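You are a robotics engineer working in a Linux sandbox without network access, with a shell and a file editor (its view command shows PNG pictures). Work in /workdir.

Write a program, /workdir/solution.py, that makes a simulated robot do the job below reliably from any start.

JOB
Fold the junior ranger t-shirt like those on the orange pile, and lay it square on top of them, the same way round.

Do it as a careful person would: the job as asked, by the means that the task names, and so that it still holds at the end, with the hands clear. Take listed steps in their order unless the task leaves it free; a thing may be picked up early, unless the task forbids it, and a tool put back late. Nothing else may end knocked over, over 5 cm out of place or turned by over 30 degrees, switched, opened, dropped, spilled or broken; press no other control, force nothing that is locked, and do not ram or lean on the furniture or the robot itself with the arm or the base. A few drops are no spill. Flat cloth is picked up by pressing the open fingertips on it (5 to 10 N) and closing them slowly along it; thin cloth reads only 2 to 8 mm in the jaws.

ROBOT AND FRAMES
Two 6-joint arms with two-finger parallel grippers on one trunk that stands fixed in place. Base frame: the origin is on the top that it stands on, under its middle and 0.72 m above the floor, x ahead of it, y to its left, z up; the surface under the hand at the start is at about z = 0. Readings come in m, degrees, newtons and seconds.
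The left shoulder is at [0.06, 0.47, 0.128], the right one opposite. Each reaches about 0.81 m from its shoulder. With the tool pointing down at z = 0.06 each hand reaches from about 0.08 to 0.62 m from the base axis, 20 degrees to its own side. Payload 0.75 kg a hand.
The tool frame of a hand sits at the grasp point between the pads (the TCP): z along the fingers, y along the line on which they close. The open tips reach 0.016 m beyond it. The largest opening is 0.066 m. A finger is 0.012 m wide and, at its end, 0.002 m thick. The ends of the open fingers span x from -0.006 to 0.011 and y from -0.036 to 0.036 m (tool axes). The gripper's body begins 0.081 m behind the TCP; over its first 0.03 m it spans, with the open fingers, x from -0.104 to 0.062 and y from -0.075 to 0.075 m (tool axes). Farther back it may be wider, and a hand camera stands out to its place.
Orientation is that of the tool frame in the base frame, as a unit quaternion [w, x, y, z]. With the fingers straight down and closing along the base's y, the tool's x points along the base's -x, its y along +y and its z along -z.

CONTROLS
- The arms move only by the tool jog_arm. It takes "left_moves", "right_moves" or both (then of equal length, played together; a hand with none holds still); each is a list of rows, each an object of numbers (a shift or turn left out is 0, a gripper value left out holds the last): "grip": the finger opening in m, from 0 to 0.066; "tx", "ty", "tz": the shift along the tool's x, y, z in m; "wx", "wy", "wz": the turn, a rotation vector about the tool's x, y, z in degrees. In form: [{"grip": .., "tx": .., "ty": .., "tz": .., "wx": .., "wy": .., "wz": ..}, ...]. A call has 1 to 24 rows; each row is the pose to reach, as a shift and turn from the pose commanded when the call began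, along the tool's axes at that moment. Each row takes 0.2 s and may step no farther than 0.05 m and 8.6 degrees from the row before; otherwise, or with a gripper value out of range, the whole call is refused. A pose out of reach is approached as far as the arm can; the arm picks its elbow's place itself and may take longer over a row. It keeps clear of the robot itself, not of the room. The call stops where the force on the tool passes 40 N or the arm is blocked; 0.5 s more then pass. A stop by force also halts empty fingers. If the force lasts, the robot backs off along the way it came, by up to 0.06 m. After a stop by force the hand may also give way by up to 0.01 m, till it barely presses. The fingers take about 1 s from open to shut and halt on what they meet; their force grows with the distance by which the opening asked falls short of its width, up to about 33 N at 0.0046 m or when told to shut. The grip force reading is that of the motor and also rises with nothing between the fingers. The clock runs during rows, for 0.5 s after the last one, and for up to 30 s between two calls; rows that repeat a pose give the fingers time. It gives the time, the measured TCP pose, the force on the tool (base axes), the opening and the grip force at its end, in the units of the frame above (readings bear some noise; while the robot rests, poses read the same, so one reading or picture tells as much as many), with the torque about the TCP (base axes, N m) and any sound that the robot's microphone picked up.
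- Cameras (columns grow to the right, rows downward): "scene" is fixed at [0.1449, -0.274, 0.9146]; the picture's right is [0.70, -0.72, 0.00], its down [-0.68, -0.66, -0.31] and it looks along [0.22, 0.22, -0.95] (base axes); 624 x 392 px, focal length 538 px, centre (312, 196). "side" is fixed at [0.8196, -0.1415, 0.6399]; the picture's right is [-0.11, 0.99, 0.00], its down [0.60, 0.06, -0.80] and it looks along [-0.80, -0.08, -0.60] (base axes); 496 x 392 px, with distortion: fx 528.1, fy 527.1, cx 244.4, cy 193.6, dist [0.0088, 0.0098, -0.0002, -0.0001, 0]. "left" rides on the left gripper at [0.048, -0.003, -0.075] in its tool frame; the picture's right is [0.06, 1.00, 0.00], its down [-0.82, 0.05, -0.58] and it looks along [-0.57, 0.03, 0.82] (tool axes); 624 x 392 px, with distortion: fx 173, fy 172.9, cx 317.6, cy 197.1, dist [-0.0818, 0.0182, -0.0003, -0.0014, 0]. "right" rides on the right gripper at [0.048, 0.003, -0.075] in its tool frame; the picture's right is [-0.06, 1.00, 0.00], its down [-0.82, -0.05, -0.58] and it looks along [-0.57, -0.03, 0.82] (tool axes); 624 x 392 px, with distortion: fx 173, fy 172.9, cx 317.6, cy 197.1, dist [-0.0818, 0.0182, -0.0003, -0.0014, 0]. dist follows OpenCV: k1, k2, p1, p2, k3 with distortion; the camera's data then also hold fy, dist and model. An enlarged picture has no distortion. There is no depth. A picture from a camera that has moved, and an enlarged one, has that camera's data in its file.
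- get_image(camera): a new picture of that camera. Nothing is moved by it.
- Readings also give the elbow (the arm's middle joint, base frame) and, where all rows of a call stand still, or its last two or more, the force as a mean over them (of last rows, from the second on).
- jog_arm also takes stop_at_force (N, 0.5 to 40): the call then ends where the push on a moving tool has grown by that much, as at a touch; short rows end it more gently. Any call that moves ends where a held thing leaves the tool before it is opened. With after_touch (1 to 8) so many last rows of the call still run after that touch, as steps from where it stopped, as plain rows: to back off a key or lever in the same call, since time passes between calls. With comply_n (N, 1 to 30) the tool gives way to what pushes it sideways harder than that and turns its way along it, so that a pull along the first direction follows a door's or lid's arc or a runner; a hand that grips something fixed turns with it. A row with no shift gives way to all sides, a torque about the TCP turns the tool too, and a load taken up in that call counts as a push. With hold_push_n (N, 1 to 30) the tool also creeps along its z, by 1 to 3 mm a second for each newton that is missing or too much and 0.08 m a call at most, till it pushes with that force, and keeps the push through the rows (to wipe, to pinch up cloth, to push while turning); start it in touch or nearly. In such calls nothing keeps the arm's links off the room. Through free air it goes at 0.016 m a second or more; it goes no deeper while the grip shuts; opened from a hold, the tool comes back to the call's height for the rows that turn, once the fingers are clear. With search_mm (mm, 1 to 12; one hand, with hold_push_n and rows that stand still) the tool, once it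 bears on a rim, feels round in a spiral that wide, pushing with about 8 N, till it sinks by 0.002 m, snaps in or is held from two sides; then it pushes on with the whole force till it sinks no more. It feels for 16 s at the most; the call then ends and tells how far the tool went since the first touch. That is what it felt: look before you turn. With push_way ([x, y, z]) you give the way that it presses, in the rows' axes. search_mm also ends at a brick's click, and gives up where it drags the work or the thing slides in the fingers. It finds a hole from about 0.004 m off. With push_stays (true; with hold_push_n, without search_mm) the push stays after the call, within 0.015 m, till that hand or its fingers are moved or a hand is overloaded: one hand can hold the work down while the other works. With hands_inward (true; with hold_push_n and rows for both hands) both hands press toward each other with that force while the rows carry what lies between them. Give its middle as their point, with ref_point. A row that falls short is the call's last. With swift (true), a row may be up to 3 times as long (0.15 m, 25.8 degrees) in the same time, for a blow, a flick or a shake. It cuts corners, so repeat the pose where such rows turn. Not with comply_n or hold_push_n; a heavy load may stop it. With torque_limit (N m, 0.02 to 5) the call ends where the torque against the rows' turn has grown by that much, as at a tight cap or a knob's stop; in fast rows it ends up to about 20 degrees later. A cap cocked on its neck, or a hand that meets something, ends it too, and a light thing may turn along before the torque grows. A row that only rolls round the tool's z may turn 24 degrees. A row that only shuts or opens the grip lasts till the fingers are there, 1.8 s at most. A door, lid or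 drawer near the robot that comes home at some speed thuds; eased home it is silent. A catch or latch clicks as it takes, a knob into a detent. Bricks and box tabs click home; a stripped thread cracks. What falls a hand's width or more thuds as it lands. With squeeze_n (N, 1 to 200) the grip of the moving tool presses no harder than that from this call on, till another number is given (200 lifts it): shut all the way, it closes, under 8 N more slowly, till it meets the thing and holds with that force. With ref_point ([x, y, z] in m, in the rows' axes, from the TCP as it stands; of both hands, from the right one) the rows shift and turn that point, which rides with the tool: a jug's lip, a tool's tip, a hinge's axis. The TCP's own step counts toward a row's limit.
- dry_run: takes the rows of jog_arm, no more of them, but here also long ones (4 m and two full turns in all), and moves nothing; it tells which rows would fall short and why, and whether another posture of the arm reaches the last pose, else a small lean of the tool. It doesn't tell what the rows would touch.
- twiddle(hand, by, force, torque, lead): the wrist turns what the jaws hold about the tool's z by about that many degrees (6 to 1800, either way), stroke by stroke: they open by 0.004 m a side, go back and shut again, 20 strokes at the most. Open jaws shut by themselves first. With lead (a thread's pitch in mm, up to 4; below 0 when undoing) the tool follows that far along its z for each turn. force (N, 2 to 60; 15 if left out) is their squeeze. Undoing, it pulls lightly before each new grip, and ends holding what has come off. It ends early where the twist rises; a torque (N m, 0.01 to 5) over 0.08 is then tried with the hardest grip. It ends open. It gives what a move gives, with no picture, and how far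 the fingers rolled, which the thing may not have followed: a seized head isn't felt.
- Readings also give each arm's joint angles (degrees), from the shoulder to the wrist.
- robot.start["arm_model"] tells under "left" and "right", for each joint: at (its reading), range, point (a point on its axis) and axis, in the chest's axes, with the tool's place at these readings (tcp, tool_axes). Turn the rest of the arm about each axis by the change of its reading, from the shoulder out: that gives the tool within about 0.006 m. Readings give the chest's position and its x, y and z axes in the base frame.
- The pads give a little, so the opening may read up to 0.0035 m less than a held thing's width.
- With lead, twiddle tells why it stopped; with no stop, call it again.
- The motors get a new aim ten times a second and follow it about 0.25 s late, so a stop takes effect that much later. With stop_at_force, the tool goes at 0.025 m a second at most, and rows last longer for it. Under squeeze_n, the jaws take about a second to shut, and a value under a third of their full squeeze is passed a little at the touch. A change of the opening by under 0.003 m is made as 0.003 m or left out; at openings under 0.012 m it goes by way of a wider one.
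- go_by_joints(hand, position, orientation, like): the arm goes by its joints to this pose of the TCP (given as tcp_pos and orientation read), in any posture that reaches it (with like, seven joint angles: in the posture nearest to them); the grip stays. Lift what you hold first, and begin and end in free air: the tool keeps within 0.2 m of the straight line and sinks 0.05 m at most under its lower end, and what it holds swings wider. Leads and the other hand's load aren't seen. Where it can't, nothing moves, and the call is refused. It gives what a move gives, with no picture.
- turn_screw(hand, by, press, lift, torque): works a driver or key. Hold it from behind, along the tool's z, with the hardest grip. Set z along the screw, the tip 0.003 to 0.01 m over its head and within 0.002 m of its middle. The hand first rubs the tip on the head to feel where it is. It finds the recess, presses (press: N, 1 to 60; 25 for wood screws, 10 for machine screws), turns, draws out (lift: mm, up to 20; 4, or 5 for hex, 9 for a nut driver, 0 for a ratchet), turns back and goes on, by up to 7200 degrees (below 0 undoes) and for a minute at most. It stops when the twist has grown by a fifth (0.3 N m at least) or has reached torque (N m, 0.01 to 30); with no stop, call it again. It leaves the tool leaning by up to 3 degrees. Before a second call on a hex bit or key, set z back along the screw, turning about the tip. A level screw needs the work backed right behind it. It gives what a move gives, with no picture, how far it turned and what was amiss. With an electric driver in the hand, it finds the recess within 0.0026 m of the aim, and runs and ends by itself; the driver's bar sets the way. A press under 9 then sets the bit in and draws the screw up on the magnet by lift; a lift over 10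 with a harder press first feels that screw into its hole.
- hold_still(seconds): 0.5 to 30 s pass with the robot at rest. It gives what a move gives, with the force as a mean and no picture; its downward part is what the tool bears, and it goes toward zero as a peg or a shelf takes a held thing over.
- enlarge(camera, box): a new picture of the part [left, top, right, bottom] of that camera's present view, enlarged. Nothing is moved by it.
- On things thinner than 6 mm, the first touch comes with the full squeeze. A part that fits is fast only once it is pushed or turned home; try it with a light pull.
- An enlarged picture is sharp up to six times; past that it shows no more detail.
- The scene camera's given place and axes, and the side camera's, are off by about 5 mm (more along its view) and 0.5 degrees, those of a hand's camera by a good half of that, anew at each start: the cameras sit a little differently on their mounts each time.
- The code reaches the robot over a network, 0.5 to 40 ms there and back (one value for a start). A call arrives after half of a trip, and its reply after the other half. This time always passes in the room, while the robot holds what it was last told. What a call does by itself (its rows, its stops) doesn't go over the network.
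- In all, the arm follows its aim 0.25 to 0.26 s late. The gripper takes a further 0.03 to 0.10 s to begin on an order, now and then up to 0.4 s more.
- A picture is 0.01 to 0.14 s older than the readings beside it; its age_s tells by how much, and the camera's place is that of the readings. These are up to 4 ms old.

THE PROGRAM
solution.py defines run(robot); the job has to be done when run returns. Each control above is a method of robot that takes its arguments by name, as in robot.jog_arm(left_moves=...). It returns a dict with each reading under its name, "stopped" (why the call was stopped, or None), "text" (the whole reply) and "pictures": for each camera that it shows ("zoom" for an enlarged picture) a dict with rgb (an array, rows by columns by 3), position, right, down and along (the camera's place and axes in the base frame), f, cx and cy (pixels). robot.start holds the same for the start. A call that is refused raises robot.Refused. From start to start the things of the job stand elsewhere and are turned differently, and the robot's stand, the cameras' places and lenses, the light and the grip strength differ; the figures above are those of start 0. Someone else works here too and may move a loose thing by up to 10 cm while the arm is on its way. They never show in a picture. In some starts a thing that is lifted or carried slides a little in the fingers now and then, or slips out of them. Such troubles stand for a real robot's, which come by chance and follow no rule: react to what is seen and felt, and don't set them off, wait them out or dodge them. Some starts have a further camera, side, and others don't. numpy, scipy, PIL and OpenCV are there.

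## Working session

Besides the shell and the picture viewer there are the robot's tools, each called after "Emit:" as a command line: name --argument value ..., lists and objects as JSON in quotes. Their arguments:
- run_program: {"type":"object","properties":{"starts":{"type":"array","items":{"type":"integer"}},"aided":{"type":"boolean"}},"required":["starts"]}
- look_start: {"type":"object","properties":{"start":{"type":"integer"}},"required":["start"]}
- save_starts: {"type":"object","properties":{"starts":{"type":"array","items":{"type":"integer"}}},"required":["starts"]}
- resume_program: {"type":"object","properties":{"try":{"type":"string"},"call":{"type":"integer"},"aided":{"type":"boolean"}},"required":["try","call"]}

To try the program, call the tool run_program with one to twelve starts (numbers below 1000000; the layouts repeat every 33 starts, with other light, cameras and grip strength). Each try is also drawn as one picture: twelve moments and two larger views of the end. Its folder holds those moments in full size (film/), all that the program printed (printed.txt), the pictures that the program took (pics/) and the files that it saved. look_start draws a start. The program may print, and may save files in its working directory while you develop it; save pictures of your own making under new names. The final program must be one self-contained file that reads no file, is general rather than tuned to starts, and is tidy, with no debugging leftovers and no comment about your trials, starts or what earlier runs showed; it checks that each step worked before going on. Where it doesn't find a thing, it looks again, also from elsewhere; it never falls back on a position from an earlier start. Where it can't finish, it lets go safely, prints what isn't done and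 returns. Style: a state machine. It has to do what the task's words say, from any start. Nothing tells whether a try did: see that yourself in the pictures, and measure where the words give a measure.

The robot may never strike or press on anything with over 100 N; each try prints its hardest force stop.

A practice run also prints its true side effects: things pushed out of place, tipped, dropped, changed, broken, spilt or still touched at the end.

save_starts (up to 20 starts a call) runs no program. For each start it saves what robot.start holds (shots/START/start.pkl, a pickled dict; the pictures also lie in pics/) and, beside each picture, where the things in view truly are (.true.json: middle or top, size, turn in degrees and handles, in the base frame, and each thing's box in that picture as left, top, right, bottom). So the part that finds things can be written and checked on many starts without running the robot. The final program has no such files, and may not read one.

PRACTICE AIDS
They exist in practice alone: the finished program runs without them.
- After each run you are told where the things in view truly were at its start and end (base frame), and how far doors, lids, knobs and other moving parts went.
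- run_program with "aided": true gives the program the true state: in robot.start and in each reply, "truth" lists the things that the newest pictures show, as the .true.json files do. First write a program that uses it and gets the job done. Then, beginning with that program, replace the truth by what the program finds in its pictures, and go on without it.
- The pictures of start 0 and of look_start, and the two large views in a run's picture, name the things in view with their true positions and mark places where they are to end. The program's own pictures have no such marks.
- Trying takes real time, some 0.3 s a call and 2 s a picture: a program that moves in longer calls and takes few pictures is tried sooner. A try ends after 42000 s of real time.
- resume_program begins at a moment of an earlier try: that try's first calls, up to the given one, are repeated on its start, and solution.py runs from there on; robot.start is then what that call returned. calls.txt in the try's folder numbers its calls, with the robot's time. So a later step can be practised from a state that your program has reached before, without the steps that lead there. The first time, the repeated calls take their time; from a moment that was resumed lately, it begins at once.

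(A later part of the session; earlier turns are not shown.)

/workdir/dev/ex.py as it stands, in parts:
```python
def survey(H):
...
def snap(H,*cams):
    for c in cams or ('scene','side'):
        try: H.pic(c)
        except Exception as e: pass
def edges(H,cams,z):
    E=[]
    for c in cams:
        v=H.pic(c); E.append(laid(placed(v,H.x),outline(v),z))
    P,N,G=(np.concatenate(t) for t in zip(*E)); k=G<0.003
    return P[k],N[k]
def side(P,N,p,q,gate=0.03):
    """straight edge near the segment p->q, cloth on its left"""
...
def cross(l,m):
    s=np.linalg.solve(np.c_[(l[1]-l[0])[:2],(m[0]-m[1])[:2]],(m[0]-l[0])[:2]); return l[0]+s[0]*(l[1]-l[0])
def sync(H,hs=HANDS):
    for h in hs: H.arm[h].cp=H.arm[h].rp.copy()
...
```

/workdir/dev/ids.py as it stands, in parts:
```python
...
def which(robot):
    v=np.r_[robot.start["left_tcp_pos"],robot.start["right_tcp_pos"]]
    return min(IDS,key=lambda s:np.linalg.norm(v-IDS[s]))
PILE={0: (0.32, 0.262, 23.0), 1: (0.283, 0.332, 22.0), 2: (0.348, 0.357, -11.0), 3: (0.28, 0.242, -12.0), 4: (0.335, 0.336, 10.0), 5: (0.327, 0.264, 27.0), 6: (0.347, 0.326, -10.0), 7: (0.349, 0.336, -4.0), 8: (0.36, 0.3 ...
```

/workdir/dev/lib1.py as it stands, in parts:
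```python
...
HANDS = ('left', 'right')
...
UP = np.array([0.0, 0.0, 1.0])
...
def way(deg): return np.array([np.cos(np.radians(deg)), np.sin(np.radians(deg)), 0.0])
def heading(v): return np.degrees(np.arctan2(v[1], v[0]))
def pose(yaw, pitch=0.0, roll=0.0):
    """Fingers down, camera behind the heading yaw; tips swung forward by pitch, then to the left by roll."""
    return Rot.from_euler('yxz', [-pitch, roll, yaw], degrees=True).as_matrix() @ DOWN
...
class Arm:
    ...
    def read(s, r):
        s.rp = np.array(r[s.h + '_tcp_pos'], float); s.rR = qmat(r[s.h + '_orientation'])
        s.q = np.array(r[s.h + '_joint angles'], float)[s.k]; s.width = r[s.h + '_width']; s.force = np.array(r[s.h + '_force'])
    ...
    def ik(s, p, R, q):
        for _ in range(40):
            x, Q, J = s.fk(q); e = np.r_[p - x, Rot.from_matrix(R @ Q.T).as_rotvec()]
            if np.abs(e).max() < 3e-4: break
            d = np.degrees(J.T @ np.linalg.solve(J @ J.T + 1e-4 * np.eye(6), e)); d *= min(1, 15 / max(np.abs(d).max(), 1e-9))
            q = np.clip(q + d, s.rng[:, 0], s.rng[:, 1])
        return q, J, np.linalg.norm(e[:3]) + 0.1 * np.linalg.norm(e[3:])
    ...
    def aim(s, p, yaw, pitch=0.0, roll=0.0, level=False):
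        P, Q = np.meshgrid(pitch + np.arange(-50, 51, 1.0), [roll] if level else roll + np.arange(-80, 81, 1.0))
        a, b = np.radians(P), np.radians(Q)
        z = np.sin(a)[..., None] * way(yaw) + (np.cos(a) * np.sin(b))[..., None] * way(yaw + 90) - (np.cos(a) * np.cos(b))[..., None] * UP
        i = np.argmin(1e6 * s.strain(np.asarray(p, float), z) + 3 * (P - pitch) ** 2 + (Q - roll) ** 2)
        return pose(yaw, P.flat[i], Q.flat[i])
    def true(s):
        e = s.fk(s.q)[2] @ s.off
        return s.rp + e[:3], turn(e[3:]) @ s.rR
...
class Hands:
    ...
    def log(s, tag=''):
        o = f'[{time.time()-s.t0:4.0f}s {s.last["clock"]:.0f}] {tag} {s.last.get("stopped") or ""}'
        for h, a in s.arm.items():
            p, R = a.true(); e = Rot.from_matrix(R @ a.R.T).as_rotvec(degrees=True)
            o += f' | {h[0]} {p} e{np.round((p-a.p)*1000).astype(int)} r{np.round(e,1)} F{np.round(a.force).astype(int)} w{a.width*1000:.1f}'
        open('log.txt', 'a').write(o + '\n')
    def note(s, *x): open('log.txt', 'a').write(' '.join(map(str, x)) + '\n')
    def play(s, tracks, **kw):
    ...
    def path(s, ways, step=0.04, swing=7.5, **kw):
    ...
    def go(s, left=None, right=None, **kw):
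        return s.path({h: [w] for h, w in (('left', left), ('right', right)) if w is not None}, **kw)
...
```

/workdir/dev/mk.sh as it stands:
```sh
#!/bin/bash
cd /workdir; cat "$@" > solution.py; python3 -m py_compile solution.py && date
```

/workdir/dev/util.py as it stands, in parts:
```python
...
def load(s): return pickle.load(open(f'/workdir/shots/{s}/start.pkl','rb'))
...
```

```bash
cd /workdir; cat > dev/ex2.py <<'E'
def flat(p): return np.array([p[0], p[1], 0.0])
def pinch(H,spots,opening=0.05,push=10,rows=2,top=0.006):
    """spots: hand -> (point on the cloth, R)"""
    at=lambda p,R,d:flat(p)+UP*top-R[:,2]*d
    H.path({h:[(at(p,R,0.04)+UP*0.015,R,opening),(at(p,R,0.026),R,opening)] for h,(p,R) in spots.items()},step=0.03); H.log('hover')
    hold=lambda gs:{h:[(H.arm[h].p,H.arm[h].R,g) for g in gs] for h in spots}
    H.play(hold([None]*6),hold_push_n=push); H.log('pressed')
    H.play(hold(np.linspace(opening,0,rows+1)[1:]),hold_push_n=push); H.log('shut')
    got={h:H.arm[h].true()[0] for h in spots}
    H.path({h:[(H.arm[h].p+UP*0.04,None,None)] for h in spots},step=0.025); H.log('raised')
    for h in spots:
        a=H.arm[h]; z=a.cR[:,2]; a.cp=a.cp+z*((a.rp-a.cp)@z)
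    return got
def tilts(R):
    yaw=heading(np.cross(R[:,1],UP)); 
    return yaw
def release(H,final,op=0.025,up=0.07,back=0.03):
    """final: hand -> (yaw,pitch,roll) held now"""
    A=H.arm
    H.path({h:[(None,None,op)] for h in final})
    ws={}
    for h,(yaw,pitch,roll) in final.items():
        p=A[h].p-back*A[h].R[:,2]; q=p+UP*up
        ws[h]=[(p,A[h].aim(p,yaw,pitch,roll),None),(q,A[h].aim(q,yaw,pitch,roll*0.6),None)]
    H.path(ws,step=0.025); H.log('off')
def sides(H,op,push,inset,ln,th,C,over):
    A=H.arm
    o,ang=survey(H); a,b=way(ang),way(ang+90)
    pl,pr=o-inset*a+0.095*b,o-0.40*a+0.095*b
    got=pinch(H,{'left':(pl,A['left'].aim(pl+UP*0.07,ang-180,level=True)),'right':(pr,A['right'].aim(pr+UP*0.02,ang,-8,level=True))},op,push)
    if min(A[h].width for h in HANDS)<0.001: print('miss 1'); return
    L=np.linalg.norm((got['left']-got['right'])[:2])+0.002
    def line(hem,phi,z,roll,pl,rr=None):
        hem=np.array([*hem[:2],z]); sh=hem-L*way(phi); return (hem,A['left'].aim(hem,phi-180,pl,roll),None),(sh,A['right'].aim(sh,phi,0,-(roll if rr is None else rr)),None)
    def moves(ws,**kw):
        l,r=zip(*[line(*w) for w in ws]); H.path({'left':l,'right':r},**kw)
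    h0=got['left'][:2]; a,b=way(th),way(th+90); E=C+(0.215-inset)*a+0.095*b
    moves([(h0+[0.01,-0.01],ang+2,0.10,5,0),((0.46,0.01),ang+10,0.2,15,0),((0.45,0.01),ang+22,0.30,20,0),((0.44,0.03),50,0.37,25,0),((0.45,0.03),70,0.38,30,0),((0.47,0.02),th+16,0.38,35,0)],step=0.04); H.log('turned')
    moves([(E-0.25*b,th+12,0.28,40,5),(E-0.19*b,th+6,0.17,ln,8,35),(E-0.13*b,th+2,0.09,ln,10,35)],step=0.025); H.log('half'); sync(H)
    moves([(E-0.07*b,th,0.045,ln,12,35),(E-0.03*b,th,0.033,min(ln,50),15,30),(E,th,0.022,min(ln,40),15,25)],step=0.018); H.log('down')
    H1=flat(A['left'].true()[0]); S1=flat(A['right'].true()[0]); ang=heading(H1-S1); a,b=way(ang),way(ang+90)
    release(H,{'left':(th-180,15,40),'right':(th,0,-25)})
    H.go(left=(H1-0.17*b+UP*0.11,A['left'].aim(H1-0.17*b+UP*0.11,ang-180,10),None),right=(S1-0.19*b+UP*0.12,pose(ang),None))
    P,N=edges(H,('scene','left','right'),0.005)
    f1=side(P,N,H1-0.03*a,S1+0.02*a); hem=side(P,N,H1+inset*a-0.22*b,H1+inset*a-0.04*b); H.note('f1',f1,'hem',hem)
    c=cross(f1,hem); ang=heading(f1[0]-f1[1]); a,b=way(ang),way(ang+90)
    pl,pr=c-inset*a-0.19*b,c-0.40*a-0.19*b
    Rl=A['left'].aim(pl+UP*0.06,ang-180,level=True); pit=np.degrees(np.arcsin(-Rl[:,2]@a)); H.note('pitch',pit)
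    got=pinch(H,{'left':(pl,Rl),'right':(pr,A['right'].aim(pr+UP*0.02,ang,0,level=True))},op,push)
    if min(A[h].width for h in HANDS)<0.001: print('miss 2'); return
    L=np.linalg.norm((got['left']-got['right'])[:2])+0.002
    u=(c-got['left'])@a
    at=lambda d,z,roll,rr=None:(c-u*a-d*b,ang,z,-roll,pit,None if rr is None else -rr)
    moves([at(0.165,0.08,10),at(0.12,0.135,15),at(0.06,0.17+over[0],20),at(over[1],0.175+over[0],20)],step=0.025); H.log('open'); snap(H,'scene','side')
    moves([at(0.085,0.135+over[0],35),at(0.13,0.09+over[0]/2,ln,35)],step=0.02); H.log('half'); sync(H)
    moves([at(0.165,0.05,ln,35),at(0.19,0.035,min(ln,50),35),at(over[2],0.025,min(ln,40),30)],step=0.015); H.log('down')
    release(H,{'left':(ang-180,pit,-40),'right':(ang,0,30)})
    m=c-0.215*a-0.095*b
    H.go(left=(c-0.095*b+UP*0.14,A['left'].aim(c-0.095*b+UP*0.14,ang-180,10),None),right=(c-0.44*a-0.095*b+UP*0.16,pose(ang),None))
    P,N=edges(H,('scene','left','right'),0.007); snap(H,'side')
    f1=side(P,N,c-0.03*a,c-0.38*a); f2=side(P,N,c-0.38*a-0.195*b,c-0.03*a-0.195*b); hem=side(P,N,c-0.17*b,c-0.03*b); H.note('f1',f1,'f2',f2,'hem',hem)
    c1,c2=cross(f1,hem),cross(f2,hem); ang=heading(f1[0]-f1[1]+f2[1]-f2[0]); H.note('width',np.linalg.norm(c1-c2),np.linalg.norm(f1[1]-f2[0]))
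    return (c1+c2)/2,ang
def halve(H,hem,ang,op,push,v,goal,phi,roll=35):
    """goal: middle of the fold edge at the end"""
    A=H.arm; a,b=way(ang),way(ang+90); m=hem-0.21*a
    pl,pr=m+v*b,m-v*b
    Rl=A['left'].aim(pl+UP*0.06,ang+90,-20,level=True); pit=np.degrees(np.arcsin(Rl[:,2]@b)); pir=25; H.note('pitch',pit)
    Rr=pose(ang+90,pir)
    H.go(left=(pl+0.06*b+0.05*a+UP*0.13,A['left'].aim(pl+0.06*b+0.05*a+UP*0.13,ang+90,-20),None),right=(pr-0.06*b+UP*0.13,Rr,None)); snap(H,'scene')
    got=pinch(H,{'left':(pl,Rl),'right':(pr,Rr)},op,push,top=0.012); snap(H,'side')
    if min(A[h].width for h in HANDS)<0.001: print('miss 3'); return
    L=np.linalg.norm((got['left']-got['right'])[:2])/2+0.001
    def moves(ws,**kw):
        l,r=[],[]
        for p,f,z,ro in ws:
            p=flat(p)+UP*z; n=way(f+90)
            l.append((p+L*n,A['left'].aim(p+L*n,f+90,pit,ro),None)); r.append((p-L*n,A['right'].aim(p-L*n,f+90,pir,ro),None))
        H.path({'left':l,'right':r},**kw)
    moves([(m+0.02*a,ang,0.12,0),(m+0.07*a,ang,0.22,0),(m+0.10*a,ang,0.28,0)],step=0.025); H.log('hang'); snap(H,'scene','side')
    d=way(phi); s=goal-0.235*d
    moves([((m+0.10*a+s)/2,(ang+phi)/2,0.28,5),(s,phi,0.275,10)],step=0.03); snap(H,'side')
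    moves([(goal-0.21*d,phi,0.22,15),(goal-0.12*d,phi,0.125,roll)],step=0.025); H.log('half'); sync(H); snap(H,'side')
    moves([(goal-0.05*d,phi,0.06,roll),(goal,phi,0.035,roll)],step=0.018); H.log('down'); snap(H,'side')
    e=flat(A['left'].true()[0]+A['right'].true()[0])/2
    release(H,{'left':(phi+90,pit,roll),'right':(phi+90,pir,roll)},0.03)
    H.go(left=((0.30,0.22,0.2),pose(0),None),right=((0.33,-0.35,0.2),pose(40),None),step=0.048); snap(H,'scene','side')
    return e
E
cat > dev/e5.py <<'E'
#    op  push inset ln th  over(dz,d0,dend)   op3 v    transport
VAR={1:(0.035,8,0.02,55,72,(0,0.03,0.20),0.04,0.06,'left',0.12),
     3:(0.035,8,0.02,55,72,(0.01,0.03,0.205),0.05,0.06,'corner',0.09),
     5:(0.04,7,0.02,55,72,(0.015,0.015,0.20),0.04,0.07,'left',0.09),
     6:(0.04,7,0.02,55,72,(0,0.06,0.20),0.05,0.07,'fold',0.12),
     7:(0.035,8,0.02,55,76,(0.01,0.06,0.21),0.06,0.06,'push',0),
     8:(0.035,8,0.02,55,76,(0.02,0.03,0.21),0.035,0.065,'left',0.15),
     11:(0.04,7,0.02,55,76,(0,0.03,0.215),0.045,0.065,'fold',0.09),
     13:(0.04,7,0.02,55,76,(0.01,0.045,0.20),0.06,0.07,'corner',0.12),
     17:(0.035,8,0.02,55,80,(0,0.03,0.20),0.045,0.055,'corner',0.07),
     20:(0.035,8,0.02,55,80,(0.01,0.03,0.205),0.045,0.075,'push',0),
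     22:(0.04,7,0.02,55,72,(0.02,0.06,0.205),0.05,0.065,'fold',0.15),
     26:(0.04,7,0.02,55,72,(0.01,0.015,0.205),0.066,0.065,'left',0.12)}
def run(robot):
    H=Hands(robot); S=which(robot); op,push,inset,ln,th,over,op3,v,kind,zl=VAR[S]; H.note(VAR[S]); A=H.arm
    r=sides(H,op,push,inset,ln,th,np.array([0.29,-0.15,0]),over)
    if r is None: return
    px,py,pa=PILE[S]; pc=np.array([px,py,0]); d,n=way(pa),way(pa+90)
    if kind=='fold': phi=80; goal=np.array([0.31,0.02,0])
    else: phi=pa; goal=np.array([0.38,-0.02,0])
    e=halve(H,*r,op3,push,v,goal,phi,10 if kind=='fold' else 35)
    if e is None: return
    a,b=way(phi),way(phi+90); L=A['left']
    def one(ws,yaw,**kw): H.path({'left':[(flat(p)+UP*z,L.aim(flat(p)+UP*z,yaw,0,roll),None) for p,z,roll in ws]},**kw)
    if kind=='push':
        p=pc+0.13*n; R=pose(pa-90)
        H.go(left=(p+UP*0.12,R,0.066)); H.go(left=(p+UP*0.024,R,None),step=0.02); H.log('beside'); snap(H,'left')
        H.go(left=(p-0.12*n+UP*0.024,R,None),step=0.012); H.log('pushed'); snap(H,'left','side')
        H.go(left=(p-0.10*n+UP*0.15,R,None)); snap(H,'left','side')
        p=pc+0.15*d-0.085*n; R=pose(pa)
        H.go(left=(p+UP*0.12,R,0.066)); H.go(left=(p+UP*0.024,R,None),step=0.02); H.log('beside'); snap(H,'left')
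        H.go(left=(p-0.10*d+UP*0.024,R,None),step=0.012); H.log('pushed'); snap(H,'left','side')
        H.go(left=(p-0.08*d+UP*0.15,R,None)); snap(H,'left','side','scene'); return
    if kind=='left': g=e-0.11*a+0.08*b; t=pc+0.09*n; go=pa+90; w=0.19
    if kind=='fold': g=e-0.015*a; go=heading(pc-g); t=pc+0.10*way(go); w=0.2
    if kind=='corner': g=e-0.02*a+0.075*b; t=pc+0.10*d+0.08*n; go=heading(t-g); w=0.24
    cl={'left':pa+90,'fold':phi,'corner':phi+40}[kind]
    yaw=cl-90
    pinch(H,{'left':(g,L.aim(g+UP*0.07,yaw,level=True))},0.06,push,top=0.02); snap(H,'side')
    if L.width<0.001: print('miss 4'); return
    m=way(go); edge=t-w*m
    one([(g+0.02*m,0.05,-10),(edge-0.05*m,zl,-20),(edge+0.01*m,zl,-25)],yaw,step=0.02); H.log('edge'); snap(H,'side','scene'); sync(H,['left'])
    one([(edge+0.06*m,min(zl,0.085),-35)],yaw,step=0.02); snap(H,'side')
    one([(edge+0.12*m,0.075,-35)],yaw,step=0.02); snap(H,'side')
    one([(t,0.07,-35)],yaw,step=0.02); H.log('there'); snap(H,'side')
    release(H,{'left':(yaw,0,-35)},0.035)
    H.go(left=(pc+0.08*d+UP*0.24,L.aim(pc+0.08*d+UP*0.24,pa,-25),0.066)); snap(H,'left')
    H.go(left=((0.25,0.62,0.24),pose(0),None),step=0.048); snap(H)
E
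cat > dev/fake.py <<'E'
import sys,os; sys.path.insert(0,'/workdir/dev')
from util import load
import numpy as np
from scipy.spatial.transform import Rotation as Rot
class Fake:
    class Refused(Exception): pass
    def __init__(s,n,Arm):
        s.start=load(n); s.a={h:Arm(s.start,h) for h in ('left','right')}; s.st=dict(s.start); s.t=0; s.trace=[]
    def jog_arm(s,hold_push_n=None,**kw):
        n=0
        for h,a in s.a.items():
            rows=kw.get(h+'_moves')
            if not rows: continue
            p0,R0=a.cp.copy(),a.cR.copy(); pp,RR=p0,R0; n=len(rows); assert n<=24
            for r in rows:
                p=p0+R0@[r['tx'],r['ty'],r['tz']]; R=R0@Rot.from_rotvec([r['wx'],r['wy'],r['wz']],degrees=True).as_matrix()
                assert np.linalg.norm(p-pp)<=0.05 and np.degrees(Rot.from_matrix(RR.T@R).magnitude())<=8.6,(p,pp)
                pp,RR=p,R; q0=a.q; a.q,_,miss=a.ik(p,R,a.q); s.trace.append((s.t,h,p,R,a.q.copy(),miss,np.abs(a.q-q0).max()))
                if 'grip' in r: a.width=max(r['grip'],0.003)
            if hold_push_n and a.width>0.01: p=p+R[:,2]*0.01
            a.cp,a.cR=p,R; q=np.zeros(7); q[a.k]=a.q; x=Rot.from_matrix(R).as_quat()
            s.st.update({h+'_tcp_pos':p,h+'_orientation':[x[3],*x[:3]],h+'_joint angles':q,h+'_width':a.width})
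        s.t+=0.2*n+0.5; s.st.update(clock=s.t,stopped=None); return dict(s.st)
    def get_image(s,camera): return {'pictures':{camera:{}}}
def low(p,R):
    c=np.array([[x,y,z] for x in (-0.104,0.062) for y in (-0.075,0.075) for z in (-0.081,-0.111)]); return p+c@R.T
if __name__=='__main__':
    G={}; exec(open('/workdir/solution.py').read(),G); os.chdir('/tmp')
    G['survey']=lambda H:(H.go(left=((0.42,0.04,0.09),G['pose'](-168),None),right=((0.12,-0.08,0.09),G['pose'](12),None)) and None) or (np.array([0.4905,-0.053,0]),12.)
    G['edges']=lambda *a:(0,0); G['side']=lambda P,N,p,q,gate=0:(np.array(p),np.array(q)); G['snap']=lambda *a:0
    for n in map(int,sys.argv[1:]):
        open('log.txt','w'); f=Fake(n,G['Arm']); G['run'](f)
        L=open('log.txt').read().split('\n'); print(n,'t',round(f.t),[l for l in L if l.startswith('pitch')],'unreach',sum(l.startswith('UNR') for l in L),'jump',round(max(t[6] for t in f.trace)))
        seen=set()
        for t in f.trace:
            if (t[5]>0.003 or t[6]>25) and (t[0],t[1]) not in seen: seen.add((t[0],t[1])); print('   ',round(t[0],1),t[1],t[2].round(3),t[4].round(),round(t[5],3),round(t[6]))
E
dev/mk.sh dev/lib1.py dev/ids.py dev/ex.py dev/ex2.py dev/e5.py; python3 dev/fake.py 1 3 5 6 7 8 11 13 17 20 22 26
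```

```text
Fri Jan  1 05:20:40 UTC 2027
1 t 82 ['pitch 14.999999999999996', 'pitch -27.0'] unreach 78 jump 182
    21.3 left [0.245 0.078 0.068] [ 73.   7. 123. -48.  24.   0.] 0.0 29
    52.2 left [ 0.174 -0.03   0.204] [  72.   12.   85.   18.   55. -175.] 0.006 6
    54.5 left [0.254 0.002 0.114] [  54.   20.   96.   49.   53. -175.] 0.066 2
    57.0 left [0.355 0.043 0.035] [  41.   34.   89.   52.   57. -175.] 0.093 0
    57.7 left [0.359 0.052 0.046] [  39.   32.   89.   51.   59. -175.] 0.093 2
    59.2 left [0.36  0.071 0.131] [  42.   20.   88.   33.   62. -175.] 0.082 3
    63.1 left [0.294 0.197 0.186] [  49.    1.   97.    0.   82. -175.] 0.233 3
    65.6 left [0.248 0.013 0.046] [  68.   33.   77.    0.   70. -175.] 0.167 0
    67.3 left [0.248 0.013 0.036] [  68.   33.   78.    0.   69. -175.] 0.167 1
    68.2 left [0.248 0.013 0.056] [  68.   32.   76.    0.   72. -175.] 0.167 3
    69.1 left [0.244 0.022 0.063] [  68.   27.   85.    0.   64. -175.] 0.167 11
    72.8 left [0.312 0.26  0.111] [  30.  -13.  132.   25.   43. -175.] 0.263 5
3 t 82 ['pitch 14.999999999999998', 'pitch -27.0'] unreach 48 jump 178
    21.3 left [0.245 0.078 0.068] [ 73.   7. 123. -48.  24.   0.] 0.0 29
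    50.1 left [0.19  0.064 0.278] [  68.   -4.   89.    9.   69. -175.] 0.018 5
    53.2 left [0.172 0.094 0.257] [  61.   -4.   94.   27.   77. -175.] 0.082 2
    55.5 left [0.288 0.069 0.114] [  44.   29.   80.   41.   86. -175.] 0.111 3
    58.0 left [0.394 0.047 0.035] [  38.   57.   46.   40.   96. -175.] 0.11 0
    58.7 left [0.403 0.052 0.046] [  37.   57.   43.   39.   98. -175.] 0.108 3
    60.2 left [0.403 0.07  0.133] [  38.   40.   52.   31.   94. -175.] 0.124 4
    63.1 left [0.308 0.202 0.186] [  47.    2.   96.    0.   82. -175.] 0.253 4
5 t 83 ['pitch 14.999999999999998', 'pitch -24.000000000000004'] unreach 81 jump 180
    21.3 left [0.245 0.078 0.068] [ 73.   7. 123. -48.  24.   0.] 0.0 29
    52.6 left [ 0.198 -0.026  0.173] [  66.   14.   89.   27.   53. -175.] 0.014 6
    54.9 left [ 0.248 -0.     0.114] [  55.   19.   96.   47.   52. -175.] 0.055 2
    57.4 left [0.345 0.049 0.035] [  41.   31.   93.   51.   55. -175.] 0.087 0
    58.1 left [0.349 0.058 0.046] [  40.   30.   93.   50.   57. -175.] 0.086 2
    59.6 left [0.35  0.076 0.132] [  43.   18.   90.   31.   61. -175.] 0.071 3
    63.5 left [0.294 0.196 0.186] [  50.    1.   97.    0.   82. -175.] 0.232 4
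    66.0 left [0.246 0.001 0.046] [  68.   35.   74.    0.   71. -175.] 0.157 0
    67.7 left [0.246 0.001 0.036] [  68.   35.   75.    0.   70. -175.] 0.157 1
    68.6 left [0.246 0.001 0.056] [  68.   34.   73.    0.   73. -175.] 0.157 3
    69.5 left [0.241 0.01  0.063] [  69.   28.   82.   -0.   65. -175.] 0.156 11
    73.2 left [0.36  0.199 0.088] [  36.    1.  121.   23.   35. -175.] 0.244 6
    74.3 left [0.338 0.242 0.082] [  29.   -7.  135.   45.   29. -175.] 0.292 4
    75.6 left [0.31  0.297 0.074] [  20.  -15.  144.   46.   32. -175.] 0.306 3
6 t 83 ['pitch 14.999999999999998', 'pitch -24.000000000000004'] unreach 50 jump 179
    21.3 left [0.245 0.078 0.068] [ 73.   7. 123. -48.  24.   0.] 0.0 29
    58.6 left [0.249 0.103 0.156] [  65.   -1.  107.   -5.   53. -175.] 0.014 3
    63.7 left [0.301 0.196 0.186] [  49.    1.   96.   -0.   82. -175.] 0.24 4
    66.2 left [0.307 0.005 0.046] [  62.   39.   65.    0.   75. -175.] 0.233 0
    67.9 left [0.307 0.005 0.036] [  62.   40.   66.    0.   74. -175.] 0.233 1
    68.8 left [0.307 0.005 0.056] [  62.   39.   64.    0.   77. -175.] 0.233 3
    69.7 left [0.309 0.015 0.063] [  60.   34.   71.    4.   72. -175.] 0.238 9
7 t 80 ['pitch 6.000000000000001', 'pitch -32.99999999999999'] unreach 47 jump 169
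    49.9 left [0.171 0.047 0.277] [  72.   -6.   93.    9.   60. -175.] 0.012 6
    53.0 left [0.159 0.064 0.257] [  65.   -5.   98.   27.   65. -175.] 0.065 3
    55.3 left [0.277 0.056 0.114] [  44.   24.   91.   49.   74. -175.] 0.109 2
    57.8 left [0.385 0.049 0.035] [  37.   47.   67.   47.   80. -175.] 0.115 0
    58.5 left [0.393 0.056 0.045] [  36.   46.   66.   46.   82. -175.] 0.114 2
    60.0 left [0.393 0.075 0.131] [  37.   32.   70.   37.   81. -175.] 0.123 3
    63.3 left [0.304 0.239 0.194] [  44.   -4.  101.    0.   83. -175.] 0.261 3
8 t 82 ['pitch 6.000000000000001', 'pitch -32.0'] unreach 73 jump 179
    50.7 left [0.184 0.066 0.278] [  70.   -8.   95.    8.   61. -175.] 0.013 7
    53.8 left [0.172 0.096 0.257] [  59.   -7.   99.   30.   72. -175.] 0.086 2
    56.1 left [0.288 0.073 0.114] [  42.   27.   86.   45.   82. -175.] 0.116 3
    58.6 left [0.394 0.052 0.035] [  36.   52.   55.   43.   89. -175.] 0.117 0
    59.3 left [0.403 0.059 0.045] [  35.   52.   53.   43.   92. -175.] 0.115 2
    60.8 left [0.403 0.077 0.132] [  36.   37.   60.   35.   89. -175.] 0.128 3
    63.9 left [0.298 0.2   0.182] [  49.    1.   98.    0.   81. -175.] 0.242 3
    66.0 left [0.287 0.08  0.046] [  60.   25.   90.    0.   65. -175.] 0.238 0
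    67.7 left [0.287 0.08  0.036] [  60.   26.   91.    0.   63. -175.] 0.238 2
    68.6 left [0.287 0.08  0.056] [  60.   24.   90.    0.   66. -175.] 0.238 3
    69.5 left [0.289 0.089 0.063] [  57.   21.   94.    4.   63. -175.] 0.246 6
11 t 84 ['pitch 6.000000000000001', 'pitch -32.0'] unreach 49 jump 180
    59.4 left [0.25  0.103 0.154] [  66.   -3.  112.  -10.   45. -175.] 0.006 9
    64.5 left [0.301 0.196 0.186] [  49.    1.   96.   -0.   82. -175.] 0.24 4
    67.0 left [0.307 0.005 0.046] [  62.   39.   65.    0.   75. -175.] 0.233 0
    68.7 left [0.307 0.005 0.036] [  62.   40.   66.    0.   74. -175.] 0.233 1
    69.6 left [0.307 0.005 0.056] [  62.   39.   64.    0.   77. -175.] 0.233 3
    70.5 left [0.307 0.015 0.063] [  60.   34.   71.    4.   71. -175.] 0.238 9
13 t 82 ['pitch 6.000000000000001', 'pitch -30.999999999999993'] unreach 60 jump 178
    49.9 left [0.157 0.036 0.277] [  75.   -3.   90.    6.   62. -175.] 0.003 8
    52.8 left [0.15  0.047 0.257] [  70.   -4.   95.   21.   63. -175.] 0.043 3
    55.1 left [0.268 0.053 0.114] [  46.   21.   95.   50.   68. -175.] 0.101 2
    57.6 left [0.376 0.058 0.035] [  37.   41.   76.   48.   74. -175.] 0.113 0
    58.3 left [0.383 0.066 0.046] [  35.   41.   75.   47.   76. -175.] 0.112 2
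    59.8 left [0.383 0.085 0.131] [  37.   27.   77.   36.   75. -175.] 0.116 3
    63.1 left [0.307 0.199 0.184] [  48.    2.   96.    0.   82. -175.] 0.251 4
    65.4 left [0.356 0.054 0.046] [  55.   36.   71.   -0.   73. -175.] 0.311 0
    67.1 left [0.356 0.054 0.036] [  55.   37.   72.   -0.   71. -175.] 0.311 1
    68.0 left [0.356 0.054 0.056] [  55.   35.   71.    0.   74. -175.] 0.311 3
    68.9 left [0.358 0.064 0.063] [52. 33. 73.  5. 73.  3.] 0.0 178
17 t 82 ['pitch 0.0', 'pitch -45.00000000000001'] unreach 62 jump 180
    50.1 left [0.138 0.007 0.275] [  76.   -6.   99.   16.   43. -175.] 0.023 11
    53.0 left [0.146 0.009 0.257] [  74.   -5.  102.   21.   40. -175.] 0.032 5
    55.3 left [0.263 0.027 0.114] [  48.   17.  108.   70.   51. -175.] 0.12 2
    57.8 left [0.37  0.044 0.035] [  37.   36.   93.   68.   58. -175.] 0.135 0
    58.5 left [0.374 0.056 0.044] [  35.   34.   93.   67.   59. -175.] 0.135 1
    60.0 left [0.374 0.077 0.127] [  36.   20.   94.   53.   58. -175.] 0.132 4
    63.7 left [0.306 0.199 0.184] [  48.    2.   96.    0.   82. -175.] 0.249 4
    66.0 left [0.349 0.051 0.046] [  56.   36.   72.    0.   72. -175.] 0.298 0
    67.7 left [0.349 0.051 0.036] [  56.   36.   73.    0.   71. -175.] 0.298 1
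    68.6 left [0.349 0.051 0.056] [  56.   35.   71.    0.   74. -175.] 0.299 3
    69.5 left [0.349 0.061 0.063] [  54.   36.   68.    3.   80. -175.] 0.305 4
20 t 80 ['pitch 0.0', 'pitch -40.00000000000001'] unreach 45 jump 177
    53.2 left [0.139 0.003 0.257] [  77.   -3.   98.   11.   45. -175.] 0.006 4
    55.5 left [0.253 0.034 0.114] [  50.   14.  110.   66.   48. -175.] 0.106 2
    58.0 left [0.358 0.062 0.035] [  37.   31.   99.   66.   54. -175.] 0.129 0
    58.7 left [0.362 0.073 0.044] [  35.   30.   99.   65.   56. -175.] 0.128 2
    60.2 left [0.362 0.092 0.129] [  37.   16.   99.   48.   56. -175.] 0.119 4
    63.9 left [0.297 0.237 0.193] [  45.   -5.  102.    0.   82. -175.] 0.258 4
22 t 84 ['pitch 14.999999999999998', 'pitch -26.000000000000004'] unreach 51 jump 178
    21.3 left [0.245 0.078 0.068] [ 73.   7. 123. -48.  24.   0.] 0.0 29
    59.2 left [0.252 0.102 0.155] [  65.   -1.  108.   -6.   51. -175.] 0.013 4
    64.3 left [0.301 0.196 0.186] [  49.    1.   96.   -0.   82. -175.] 0.241 4
    66.8 left [0.307 0.005 0.046] [  62.   39.   65.    0.   75. -175.] 0.233 0
    68.5 left [0.307 0.005 0.036] [  62.   40.   66.    0.   74. -175.] 0.233 1
    69.4 left [0.307 0.005 0.056] [  62.   39.   64.    0.   77. -175.] 0.233 3
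    70.3 left [0.308 0.015 0.063] [  60.   34.   71.    4.   72. -175.] 0.238 9
    73.6 left [0.315 0.215 0.137] [  31.   -2.  115.   30.   63. -175.] 0.313 3
26 t 82 ['pitch 14.999999999999996', 'pitch -26.000000000000004'] unreach 78 jump 182
    21.3 left [0.245 0.078 0.068] [ 73.   7. 123. -48.  24.   0.] 0.0 29
    52.8 left [ 0.172 -0.025  0.204] [  72.   11.   86.   18.   56. -175.] 0.006 6
    55.1 left [0.252 0.007 0.114] [  53.   20.   96.   49.   54. -175.] 0.065 2
    57.6 left [0.353 0.048 0.035] [  40.   33.   89.   51.   58. -175.] 0.093 0
    58.3 left [0.357 0.057 0.046] [  39.   32.   90.   50.   60. -175.] 0.092 2
    59.8 left [0.358 0.075 0.132] [  42.   20.   88.   33.   63. -175.] 0.082 3
    63.5 left [0.294 0.197 0.186] [  49.    1.   97.    0.   82. -175.] 0.233 3
    66.0 left [0.248 0.013 0.046] [  68.   33.   77.    0.   70. -175.] 0.167 0
    67.7 left [0.248 0.013 0.036] [  68.   33.   78.    0.   69. -175.] 0.167 1
    68.6 left [0.248 0.013 0.056] [  68.   32.   76.    0.   72. -175.] 0.167 3
    69.5 left [0.244 0.022 0.063] [  68.   26.   85.    0.   64. -175.] 0.167 11
    72.8 left [0.339 0.203 0.111] [  37.   -3.  122.   22.   41. -175.] 0.247 5
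    74.1 left [0.319 0.252 0.082] [  26.   -9.  138.   50.   33. -175.] 0.309 5
```

```bash
cd /workdir; python3 - <<'E'
s=open('dev/ex2.py').read()
s=s.replace("Rl=A['left'].aim(pl+UP*0.06,ang+90,-20,level=True); pit=np.degrees(np.arcsin(Rl[:,2]@b)); pir=25","Rl=A['left'].aim(pl+UP*0.06,ang-90,22,level=True); pit=np.degrees(np.arcsin(-Rl[:,2]@b)); pir=-15")
s=s.replace("Rr=pose(ang+90,pir)","Rr=pose(ang-90,pir)").replace("UP*0.13,ang+90,-20)","UP*0.13,ang-90,22)")
s=s.replace("aim(p+L*n,f+90,pit,ro)","aim(p+L*n,f-90,pit,-ro)").replace("aim(p-L*n,f+90,pir,ro)","aim(p-L*n,f-90,pir,-ro)")
s=s.replace("{'left':(phi+90,pit,roll),'right':(phi+90,pir,roll)}","{'left':(phi-90,pit,-roll),'right':(phi-90,pir,-roll)}")
open('dev/ex2.py','w').write(s)
s=open('dev/e5.py').read()
s=s.replace(",55,80,",",55,68,").replace("goal=np.array([0.38,-0.02,0])","goal=np.array([0.37,-0.02,0])")
open('dev/e5.py','w').write(s)
E
dev/mk.sh dev/lib1.py dev/ids.py dev/ex.py dev/ex2.py dev/e5.py; python3 dev/fake.py 1 3 5 6 7 8 11 13 17 20 22 26 | cut -c1-110
```

```text
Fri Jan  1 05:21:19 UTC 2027
1 t 82 ['pitch 14.999999999999996', 'pitch 27.000000000000007'] unreach 0 jump 29
    21.3 left [0.245 0.078 0.068] [ 73.   7. 123. -48.  24.   0.] 0.0 29
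3 t 84 ['pitch 14.999999999999998', 'pitch 26.999999999999993'] unreach 2 jump 29
    21.3 left [0.245 0.078 0.068] [ 73.   7. 123. -48.  24.   0.] 0.0 29
    50.1 right [ 0.126 -0.036  0.275] [ 77.   6.  76.  10.  84. 175.] 0.009 6
    53.2 right [ 0.134 -0.038  0.257] [ 75.   5.  80.  12.  80. 175.] 0.005 4
5 t 82 ['pitch 14.999999999999998', 'pitch 24.000000000000004'] unreach 0 jump 29
    21.3 left [0.245 0.078 0.068] [ 73.   7. 123. -48.  24.   0.] 0.0 29
6 t 80 ['pitch 14.999999999999998', 'pitch 24.000000000000004'] unreach 0 jump 29
    21.3 left [0.245 0.078 0.068] [ 73.   7. 123. -48.  24.   0.] 0.0 29
7 t 81 ['pitch 6.000000000000001', 'pitch 33.0'] unreach 0 jump 22
8 t 84 ['pitch 6.000000000000001', 'pitch 32.0'] unreach 1 jump 22
    50.7 right [ 0.126 -0.046  0.275] [ 76.   4.  78.  10.  83. 175.] 0.007 7
11 t 80 ['pitch 6.000000000000001', 'pitch 32.0'] unreach 0 jump 22
13 t 83 ['pitch 6.000000000000001', 'pitch 30.999999999999993'] unreach 0 jump 22
17 t 82 ['pitch 26.999999999999996', 'pitch 24.000000000000004'] unreach 0 jump 39
    21.1 left [0.259 0.081 0.066] [ 70.   7. 124. -52.  20.  -2.] 0.0 39
20 t 80 ['pitch 26.999999999999996', 'pitch 22.0'] unreach 0 jump 39
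    21.1 left [0.259 0.081 0.066] [ 70.   7. 125. -52.  20.  -2.] 0.0 39
22 t 81 ['pitch 14.999999999999998', 'pitch 26.0'] unreach 0 jump 29
    21.3 left [0.245 0.078 0.068] [ 73.   7. 123. -48.  24.   0.] 0.0 29
26 t 83 ['pitch 14.999999999999996', 'pitch 26.000000000000004'] unreach 0 jump 29
    21.3 left [0.245 0.078 0.068] [ 73.   7. 123. -48.  24.   0.] 0.0 29
```

```bash
cd /workdir; sed -i 's/else: phi=pa; goal/else: phi=max(pa,-6); goal/' dev/e5.py; sed -i "s/release(H,{'left':(th-180,15,40)/release(H,{'left':(th-180,10,35)/" dev/ex2.py
dev/mk.sh dev/lib1.py dev/ids.py dev/ex.py dev/ex2.py dev/e5.py; python3 dev/fake.py 1 3 8 17 | cut -c1-110
```

```text
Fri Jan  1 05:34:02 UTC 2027
1 t 82 ['pitch 14.999999999999996', 'pitch 27.000000000000007'] unreach 0 jump 20
3 t 83 ['pitch 14.999999999999998', 'pitch 26.999999999999993'] unreach 0 jump 20
8 t 83 ['pitch 6.000000000000001', 'pitch 32.0'] unreach 0 jump 17
17 t 82 ['pitch 26.999999999999996', 'pitch 24.000000000000004'] unreach 0 jump 26
    21.1 left [0.267 0.074 0.032] [ 71.  14. 124. -75.  20.  22.] 0.0 26
```

Emit:
run_program --starts '[1,3,5,6,7,8,11,13,17,20,22,26]'

```text
start 1: the program ran to its end; ended at 19 s after 12 calls; force stops 0; side effects: ranger tee is still touched; picture: runs/008_start1/film.png
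truly, at the start (base frame, m): orange t-shirt middle [0.264, -0.101, 0.002], its own corners (two of the hem, then the upper outer ends) [[0.525, -0.216, 0.002], [0.456, 0.11, 0.002], [0.099, 0.122, 0.003], [0.204, -0.372, 0.003]], the middle of its top edge [0.066, -0.143, 0.002], 100% lying open; folded orange t-shirt middle [0.283, 0.332, 0.031], turned 112.0 degrees; folded orange t-shirt middle [0.286, 0.329, 0.01], turned 110.0 degrees
truly, at the end (base frame, m): orange t-shirt middle [0.256, -0.1, 0.004], its own corners (two of the hem, then the upper outer ends) [[0.514, -0.215, 0.002], [0.446, 0.111, 0.002], [0.087, 0.098, 0.002], [0.188, -0.361, 0.002]], the middle of its top edge [0.059, -0.129, 0.002], 100% lying open; folded orange t-shirt middle [0.286, 0.329, 0.01], turned 110.0 degrees; folded orange t-shirt middle [0.283, 0.332, 0.031], turned 112.0 degrees
miss 1

start 3: the program ran to its end; ended at 101 s after 79 calls; force stops 0; side effects: none; picture: runs/008_start3/film.png
truly, at the start (base frame, m): orange t-shirt middle [0.264, -0.101, 0.002], its own corners (two of the hem, then the upper outer ends) [[0.525, -0.216, 0.002], [0.456, 0.11, 0.002], [0.099, 0.122, 0.003], [0.204, -0.372, 0.003]], the middle of its top edge [0.066, -0.143, 0.002], 100% lying open; folded orange t-shirt middle [0.28, 0.242, 0.031], turned 78.0 degrees; folded orange t-shirt middle [0.282, 0.241, 0.01], turned 75.0 degrees
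truly, at the end (base frame, m): orange t-shirt middle [0.355, 0.192, 0.037], its own corners (two of the hem, then the upper outer ends) [[0.28, 0.1, 0.011], [0.276, 0.194, 0.037], [0.308, 0.174, 0.056], [0.309, 0.175, 0.061]], the middle of its top edge [0.3, 0.177, 0.022], 24% lying open; folded orange t-shirt middle [0.257, 0.294, 0.031], turned 124.0 degrees; folded orange t-shirt middle [0.282, 0.254, 0.01], turned 81.0 degrees

start 5: the program ran to its end; ended at 20 s after 12 calls; force stops 0; side effects: ranger tee is still touched; picture: runs/008_start5/film.png
truly, at the start (base frame, m): orange t-shirt middle [0.264, -0.101, 0.002], its own corners (two of the hem, then the upper outer ends) [[0.525, -0.216, 0.002], [0.456, 0.11, 0.002], [0.099, 0.122, 0.003], [0.204, -0.372, 0.003]], the middle of its top edge [0.066, -0.143, 0.002], 100% lying open; folded orange t-shirt middle [0.327, 0.264, 0.031], turned 117.0 degrees; folded orange t-shirt middle [0.33, 0.265, 0.01], turned 115.0 degrees
truly, at the end (base frame, m): orange t-shirt middle [0.256, -0.096, 0.004], its own corners (two of the hem, then the upper outer ends) [[0.515, -0.211, 0.002], [0.447, 0.111, 0.003], [0.087, 0.1, 0.001], [0.187, -0.356, 0.002]], the middle of its top edge [0.059, -0.125, 0.002], 100% lying open; folded orange t-shirt middle [0.33, 0.265, 0.01], turned 115.0 degrees; folded orange t-shirt middle [0.327, 0.264, 0.031], turned 117.0 degrees
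STOPPED stopped in row 2 (left hand): the held thing left the tool; the commanded pose is now the measured one
miss 1

start 6: the program ran to its end; ended at 109 s after 79 calls; force stops 0; side effects: none; picture: runs/008_start6/film.png
truly, at the start (base frame, m): orange t-shirt middle [0.264, -0.101, 0.002], its own corners (two of the hem, then the upper outer ends) [[0.525, -0.216, 0.002], [0.456, 0.11, 0.002], [0.099, 0.122, 0.003], [0.204, -0.372, 0.003]], the middle of its top edge [0.066, -0.143, 0.002], 100% lying open; folded orange t-shirt middle [0.347, 0.326, 0.031], turned 80.0 degrees; folded orange t-shirt middle [0.349, 0.327, 0.01], turned 78.0 degrees
truly, at the end (base frame, m): orange t-shirt middle [0.334, 0.299, 0.048], its own corners (two of the hem, then the upper outer ends) [[0.354, 0.185, 0.002], [0.228, 0.259, 0.009], [0.273, 0.23, 0.018], [0.308, 0.262, 0.038]], the middle of its top edge [0.326, 0.223, 0.015], 26% lying open; folded orange t-shirt middle [0.354, 0.382, 0.031], turned 78.0 degrees; folded orange t-shirt middle [0.351, 0.347, 0.01], turned 75.0 degrees

start 7: the program ran to its end; ended at 105 s after 77 calls; force stops 0; side effects: ranger pile was pushed out of place; picture: runs/008_start7/film.png
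truly, at the start (base frame, m): orange t-shirt middle [0.264, -0.101, 0.002], its own corners (two of the hem, then the upper outer ends) [[0.525, -0.216, 0.002], [0.456, 0.11, 0.002], [0.099, 0.122, 0.003], [0.204, -0.372, 0.003]], the middle of its top edge [0.066, -0.143, 0.002], 100% lying open; folded orange t-shirt middle [0.349, 0.336, 0.031], turned 86.0 degrees; folded orange t-shirt middle [0.351, 0.336, 0.01], turned 83.0 degrees
truly, at the end (base frame, m): orange t-shirt middle [0.281, -0.013, 0.014], its own corners (two of the hem, then the upper outer ends) [[0.184, -0.092, 0.015], [0.202, 0.064, 0.005], [0.213, 0.003, 0.005], [0.229, -0.021, 0.007]], the middle of its top edge [0.17, 0.008, 0.002], 31% lying open; folded orange t-shirt middle [0.273, 0.246, 0.031], turned 87.0 degrees; folded orange t-shirt middle [0.275, 0.259, 0.01], turned 85.0 degrees

start 8: the program ran to its end; ended at 113 s after 79 calls; force stops 0; side effects: none; picture: runs/008_start8/film.png
truly, at the start (base frame, m): orange t-shirt middle [0.264, -0.101, 0.002], its own corners (two of the hem, then the upper outer ends) [[0.525, -0.216, 0.002], [0.456, 0.11, 0.002], [0.099, 0.122, 0.003], [0.204, -0.372, 0.003]], the middle of its top edge [0.066, -0.143, 0.002], 100% lying open; folded orange t-shirt middle [0.36, 0.339, 0.031], turned 79.0 degrees; folded orange t-shirt middle [0.362, 0.34, 0.01], turned 77.0 degrees
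truly, at the end (base frame, m): orange t-shirt middle [0.35, 0.341, 0.055], its own corners (two of the hem, then the upper outer ends) [[0.265, 0.224, 0.008], [0.307, 0.428, 0.043], [0.292, 0.373, 0.05], [0.259, 0.298, 0.044]], the middle of its top edge [0.252, 0.395, 0.04], 32% lying open; folded orange t-shirt middle [0.36, 0.339, 0.031], turned 79.0 degrees; folded orange t-shirt middle [0.362, 0.34, 0.01], turned 77.0 degrees

start 11: the program ran to its end; ended at 92 s after 63 calls; force stops 0; side effects: none; picture: runs/008_start11/film.png
truly, at the start (base frame, m): orange t-shirt middle [0.264, -0.101, 0.002], its own corners (two of the hem, then the upper outer ends) [[0.525, -0.216, 0.002], [0.456, 0.11, 0.002], [0.099, 0.122, 0.003], [0.204, -0.372, 0.003]], the middle of its top edge [0.066, -0.143, 0.002], 100% lying open; folded orange t-shirt middle [0.285, 0.318, 0.031], turned 77.0 degrees; folded orange t-shirt middle [0.286, 0.317, 0.01], turned 74.0 degrees
truly, at the end (base frame, m): orange t-shirt middle [0.294, -0.066, 0.015], its own corners (two of the hem, then the upper outer ends) [[0.424, -0.171, 0.002], [0.182, -0.109, 0.014], [0.235, -0.13, 0.008], [0.323, -0.146, 0.004]], the middle of its top edge [0.277, -0.164, 0.005], 33% lying open; folded orange t-shirt middle [0.286, 0.317, 0.01], turned 74.0 degrees; folded orange t-shirt middle [0.285, 0.318, 0.031], turned 77.0 degrees
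miss 4

start 13: the program ran to its end; ended at 72 s after 44 calls; force stops 0; side effects: ranger tee is still touched; picture: runs/008_start13/film.png
truly, at the start (base frame, m): orange t-shirt middle [0.264, -0.101, 0.002], its own corners (two of the hem, then the upper outer ends) [[0.525, -0.216, 0.002], [0.456, 0.11, 0.002], [0.099, 0.122, 0.003], [0.204, -0.372, 0.003]], the middle of its top edge [0.066, -0.143, 0.002], 100% lying open; folded orange t-shirt middle [0.358, 0.368, 0.031], turned 93.0 degrees; folded orange t-shirt middle [0.358, 0.363, 0.01], turned 90.0 degrees
truly, at the end (base frame, m): orange t-shirt middle [0.287, -0.182, 0.009], its own corners (two of the hem, then the upper outer ends) [[0.379, 0.026, 0.002], [0.284, 0.024, 0.002], [0.316, -0.296, 0.001], [0.242, -0.269, 0.005]], the middle of its top edge [0.238, -0.361, 0.002], 49% lying open
miss 3

start 17: the program ran to its end; ended at 115 s after 79 calls; force stops 0; side effects: none; picture: runs/008_start17/film.png
truly, at the start (base frame, m): orange t-shirt middle [0.264, -0.101, 0.002], its own corners (two of the hem, then the upper outer ends) [[0.525, -0.216, 0.002], [0.456, 0.11, 0.002], [0.099, 0.122, 0.003], [0.204, -0.372, 0.003]], the middle of its top edge [0.066, -0.143, 0.002], 100% lying open; folded orange t-shirt middle [0.286, 0.334, 0.031], turned 99.0 degrees; folded orange t-shirt middle [0.287, 0.325, 0.01], turned 97.0 degrees
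truly, at the end (base frame, m): orange t-shirt middle [0.352, 0.311, 0.044], its own corners (two of the hem, then the upper outer ends) [[0.324, 0.19, 0.011], [0.245, 0.285, 0.055], [0.331, 0.287, 0.04], [0.308, 0.283, 0.045]], the middle of its top edge [0.266, 0.268, 0.064], 29% lying open; folded orange t-shirt middle [0.282, 0.372, 0.031], turned 114.0 degrees; folded orange t-shirt middle [0.287, 0.33, 0.01], turned 98.0 degrees

start 20: the program ran to its end; ended at 107 s after 77 calls; force stops 0; side effects: ranger pile was pushed out of place; picture: runs/008_start20/film.png
truly, at the start (base frame, m): orange t-shirt middle [0.264, -0.101, 0.002], its own corners (two of the hem, then the upper outer ends) [[0.525, -0.216, 0.002], [0.456, 0.11, 0.002], [0.099, 0.122, 0.003], [0.204, -0.372, 0.003]], the middle of its top edge [0.066, -0.143, 0.002], 100% lying open; folded orange t-shirt middle [0.306, 0.282, 0.031], turned 105.0 degrees; folded orange t-shirt middle [0.307, 0.273, 0.01], turned 103.0 degrees
truly, at the end (base frame, m): orange t-shirt middle [0.271, -0.046, 0.014], its own corners (two of the hem, then the upper outer ends) [[0.213, -0.16, 0.004], [0.173, -0.008, 0.006], [0.194, -0.04, 0.012], [0.219, -0.073, 0.005]], the middle of its top edge [0.17, -0.083, 0.002], 32% lying open; folded orange t-shirt middle [0.25, 0.174, 0.031], turned 105.0 degrees; folded orange t-shirt middle [0.248, 0.18, 0.01], turned 104.0 degrees

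start 22: the program ran to its end; ended at 16 s after 12 calls; force stops 0; side effects: ranger tee is still touched; picture: runs/008_start22/film.png
truly, at the start (base frame, m): orange t-shirt middle [0.264, -0.101, 0.002], its own corners (two of the hem, then the upper outer ends) [[0.525, -0.216, 0.002], [0.456, 0.11, 0.002], [0.099, 0.122, 0.003], [0.204, -0.372, 0.003]], the middle of its top edge [0.066, -0.143, 0.002], 100% lying open; folded orange t-shirt middle [0.318, 0.295, 0.031], turned 104.0 degrees; folded orange t-shirt middle [0.319, 0.286, 0.01], turned 101.0 degrees
truly, at the end (base frame, m): orange t-shirt middle [0.253, -0.098, 0.004], its own corners (two of the hem, then the upper outer ends) [[0.511, -0.216, 0.002], [0.445, 0.111, 0.002], [0.084, 0.1, 0.002], [0.182, -0.358, 0.002]], the middle of its top edge [0.057, -0.124, 0.002], 100% lying open; folded orange t-shirt middle [0.319, 0.286, 0.01], turned 101.0 degrees; folded orange t-shirt middle [0.318, 0.295, 0.031], turned 104.0 degrees
miss 1

start 26: the program ran to its end; ended at 20 s after 12 calls; force stops 0; side effects: ranger tee is still touched; picture: runs/008_start26/film.png
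truly, at the start (base frame, m): orange t-shirt middle [0.264, -0.101, 0.002], its own corners (two of the hem, then the upper outer ends) [[0.525, -0.216, 0.002], [0.456, 0.11, 0.002], [0.099, 0.122, 0.003], [0.204, -0.372, 0.003]], the middle of its top edge [0.066, -0.143, 0.002], 100% lying open; folded orange t-shirt middle [0.31, 0.275, 0.031], turned 112.0 degrees; folded orange t-shirt middle [0.313, 0.272, 0.01], turned 110.0 degrees
truly, at the end (base frame, m): orange t-shirt middle [0.255, -0.098, 0.004], its own corners (two of the hem, then the upper outer ends) [[0.512, -0.215, 0.002], [0.446, 0.108, 0.002], [0.086, 0.094, 0.002], [0.184, -0.357, 0.002]], the middle of its top edge [0.057, -0.123, 0.002], 99% lying open; folded orange t-shirt middle [0.313, 0.272, 0.01], turned 110.0 degrees; folded orange t-shirt middle [0.31, 0.275, 0.031], turned 112.0 degrees
STOPPED stopped in row 2 (left hand): the held thing left the tool; the commanded pose is now the measured one
miss 1
```

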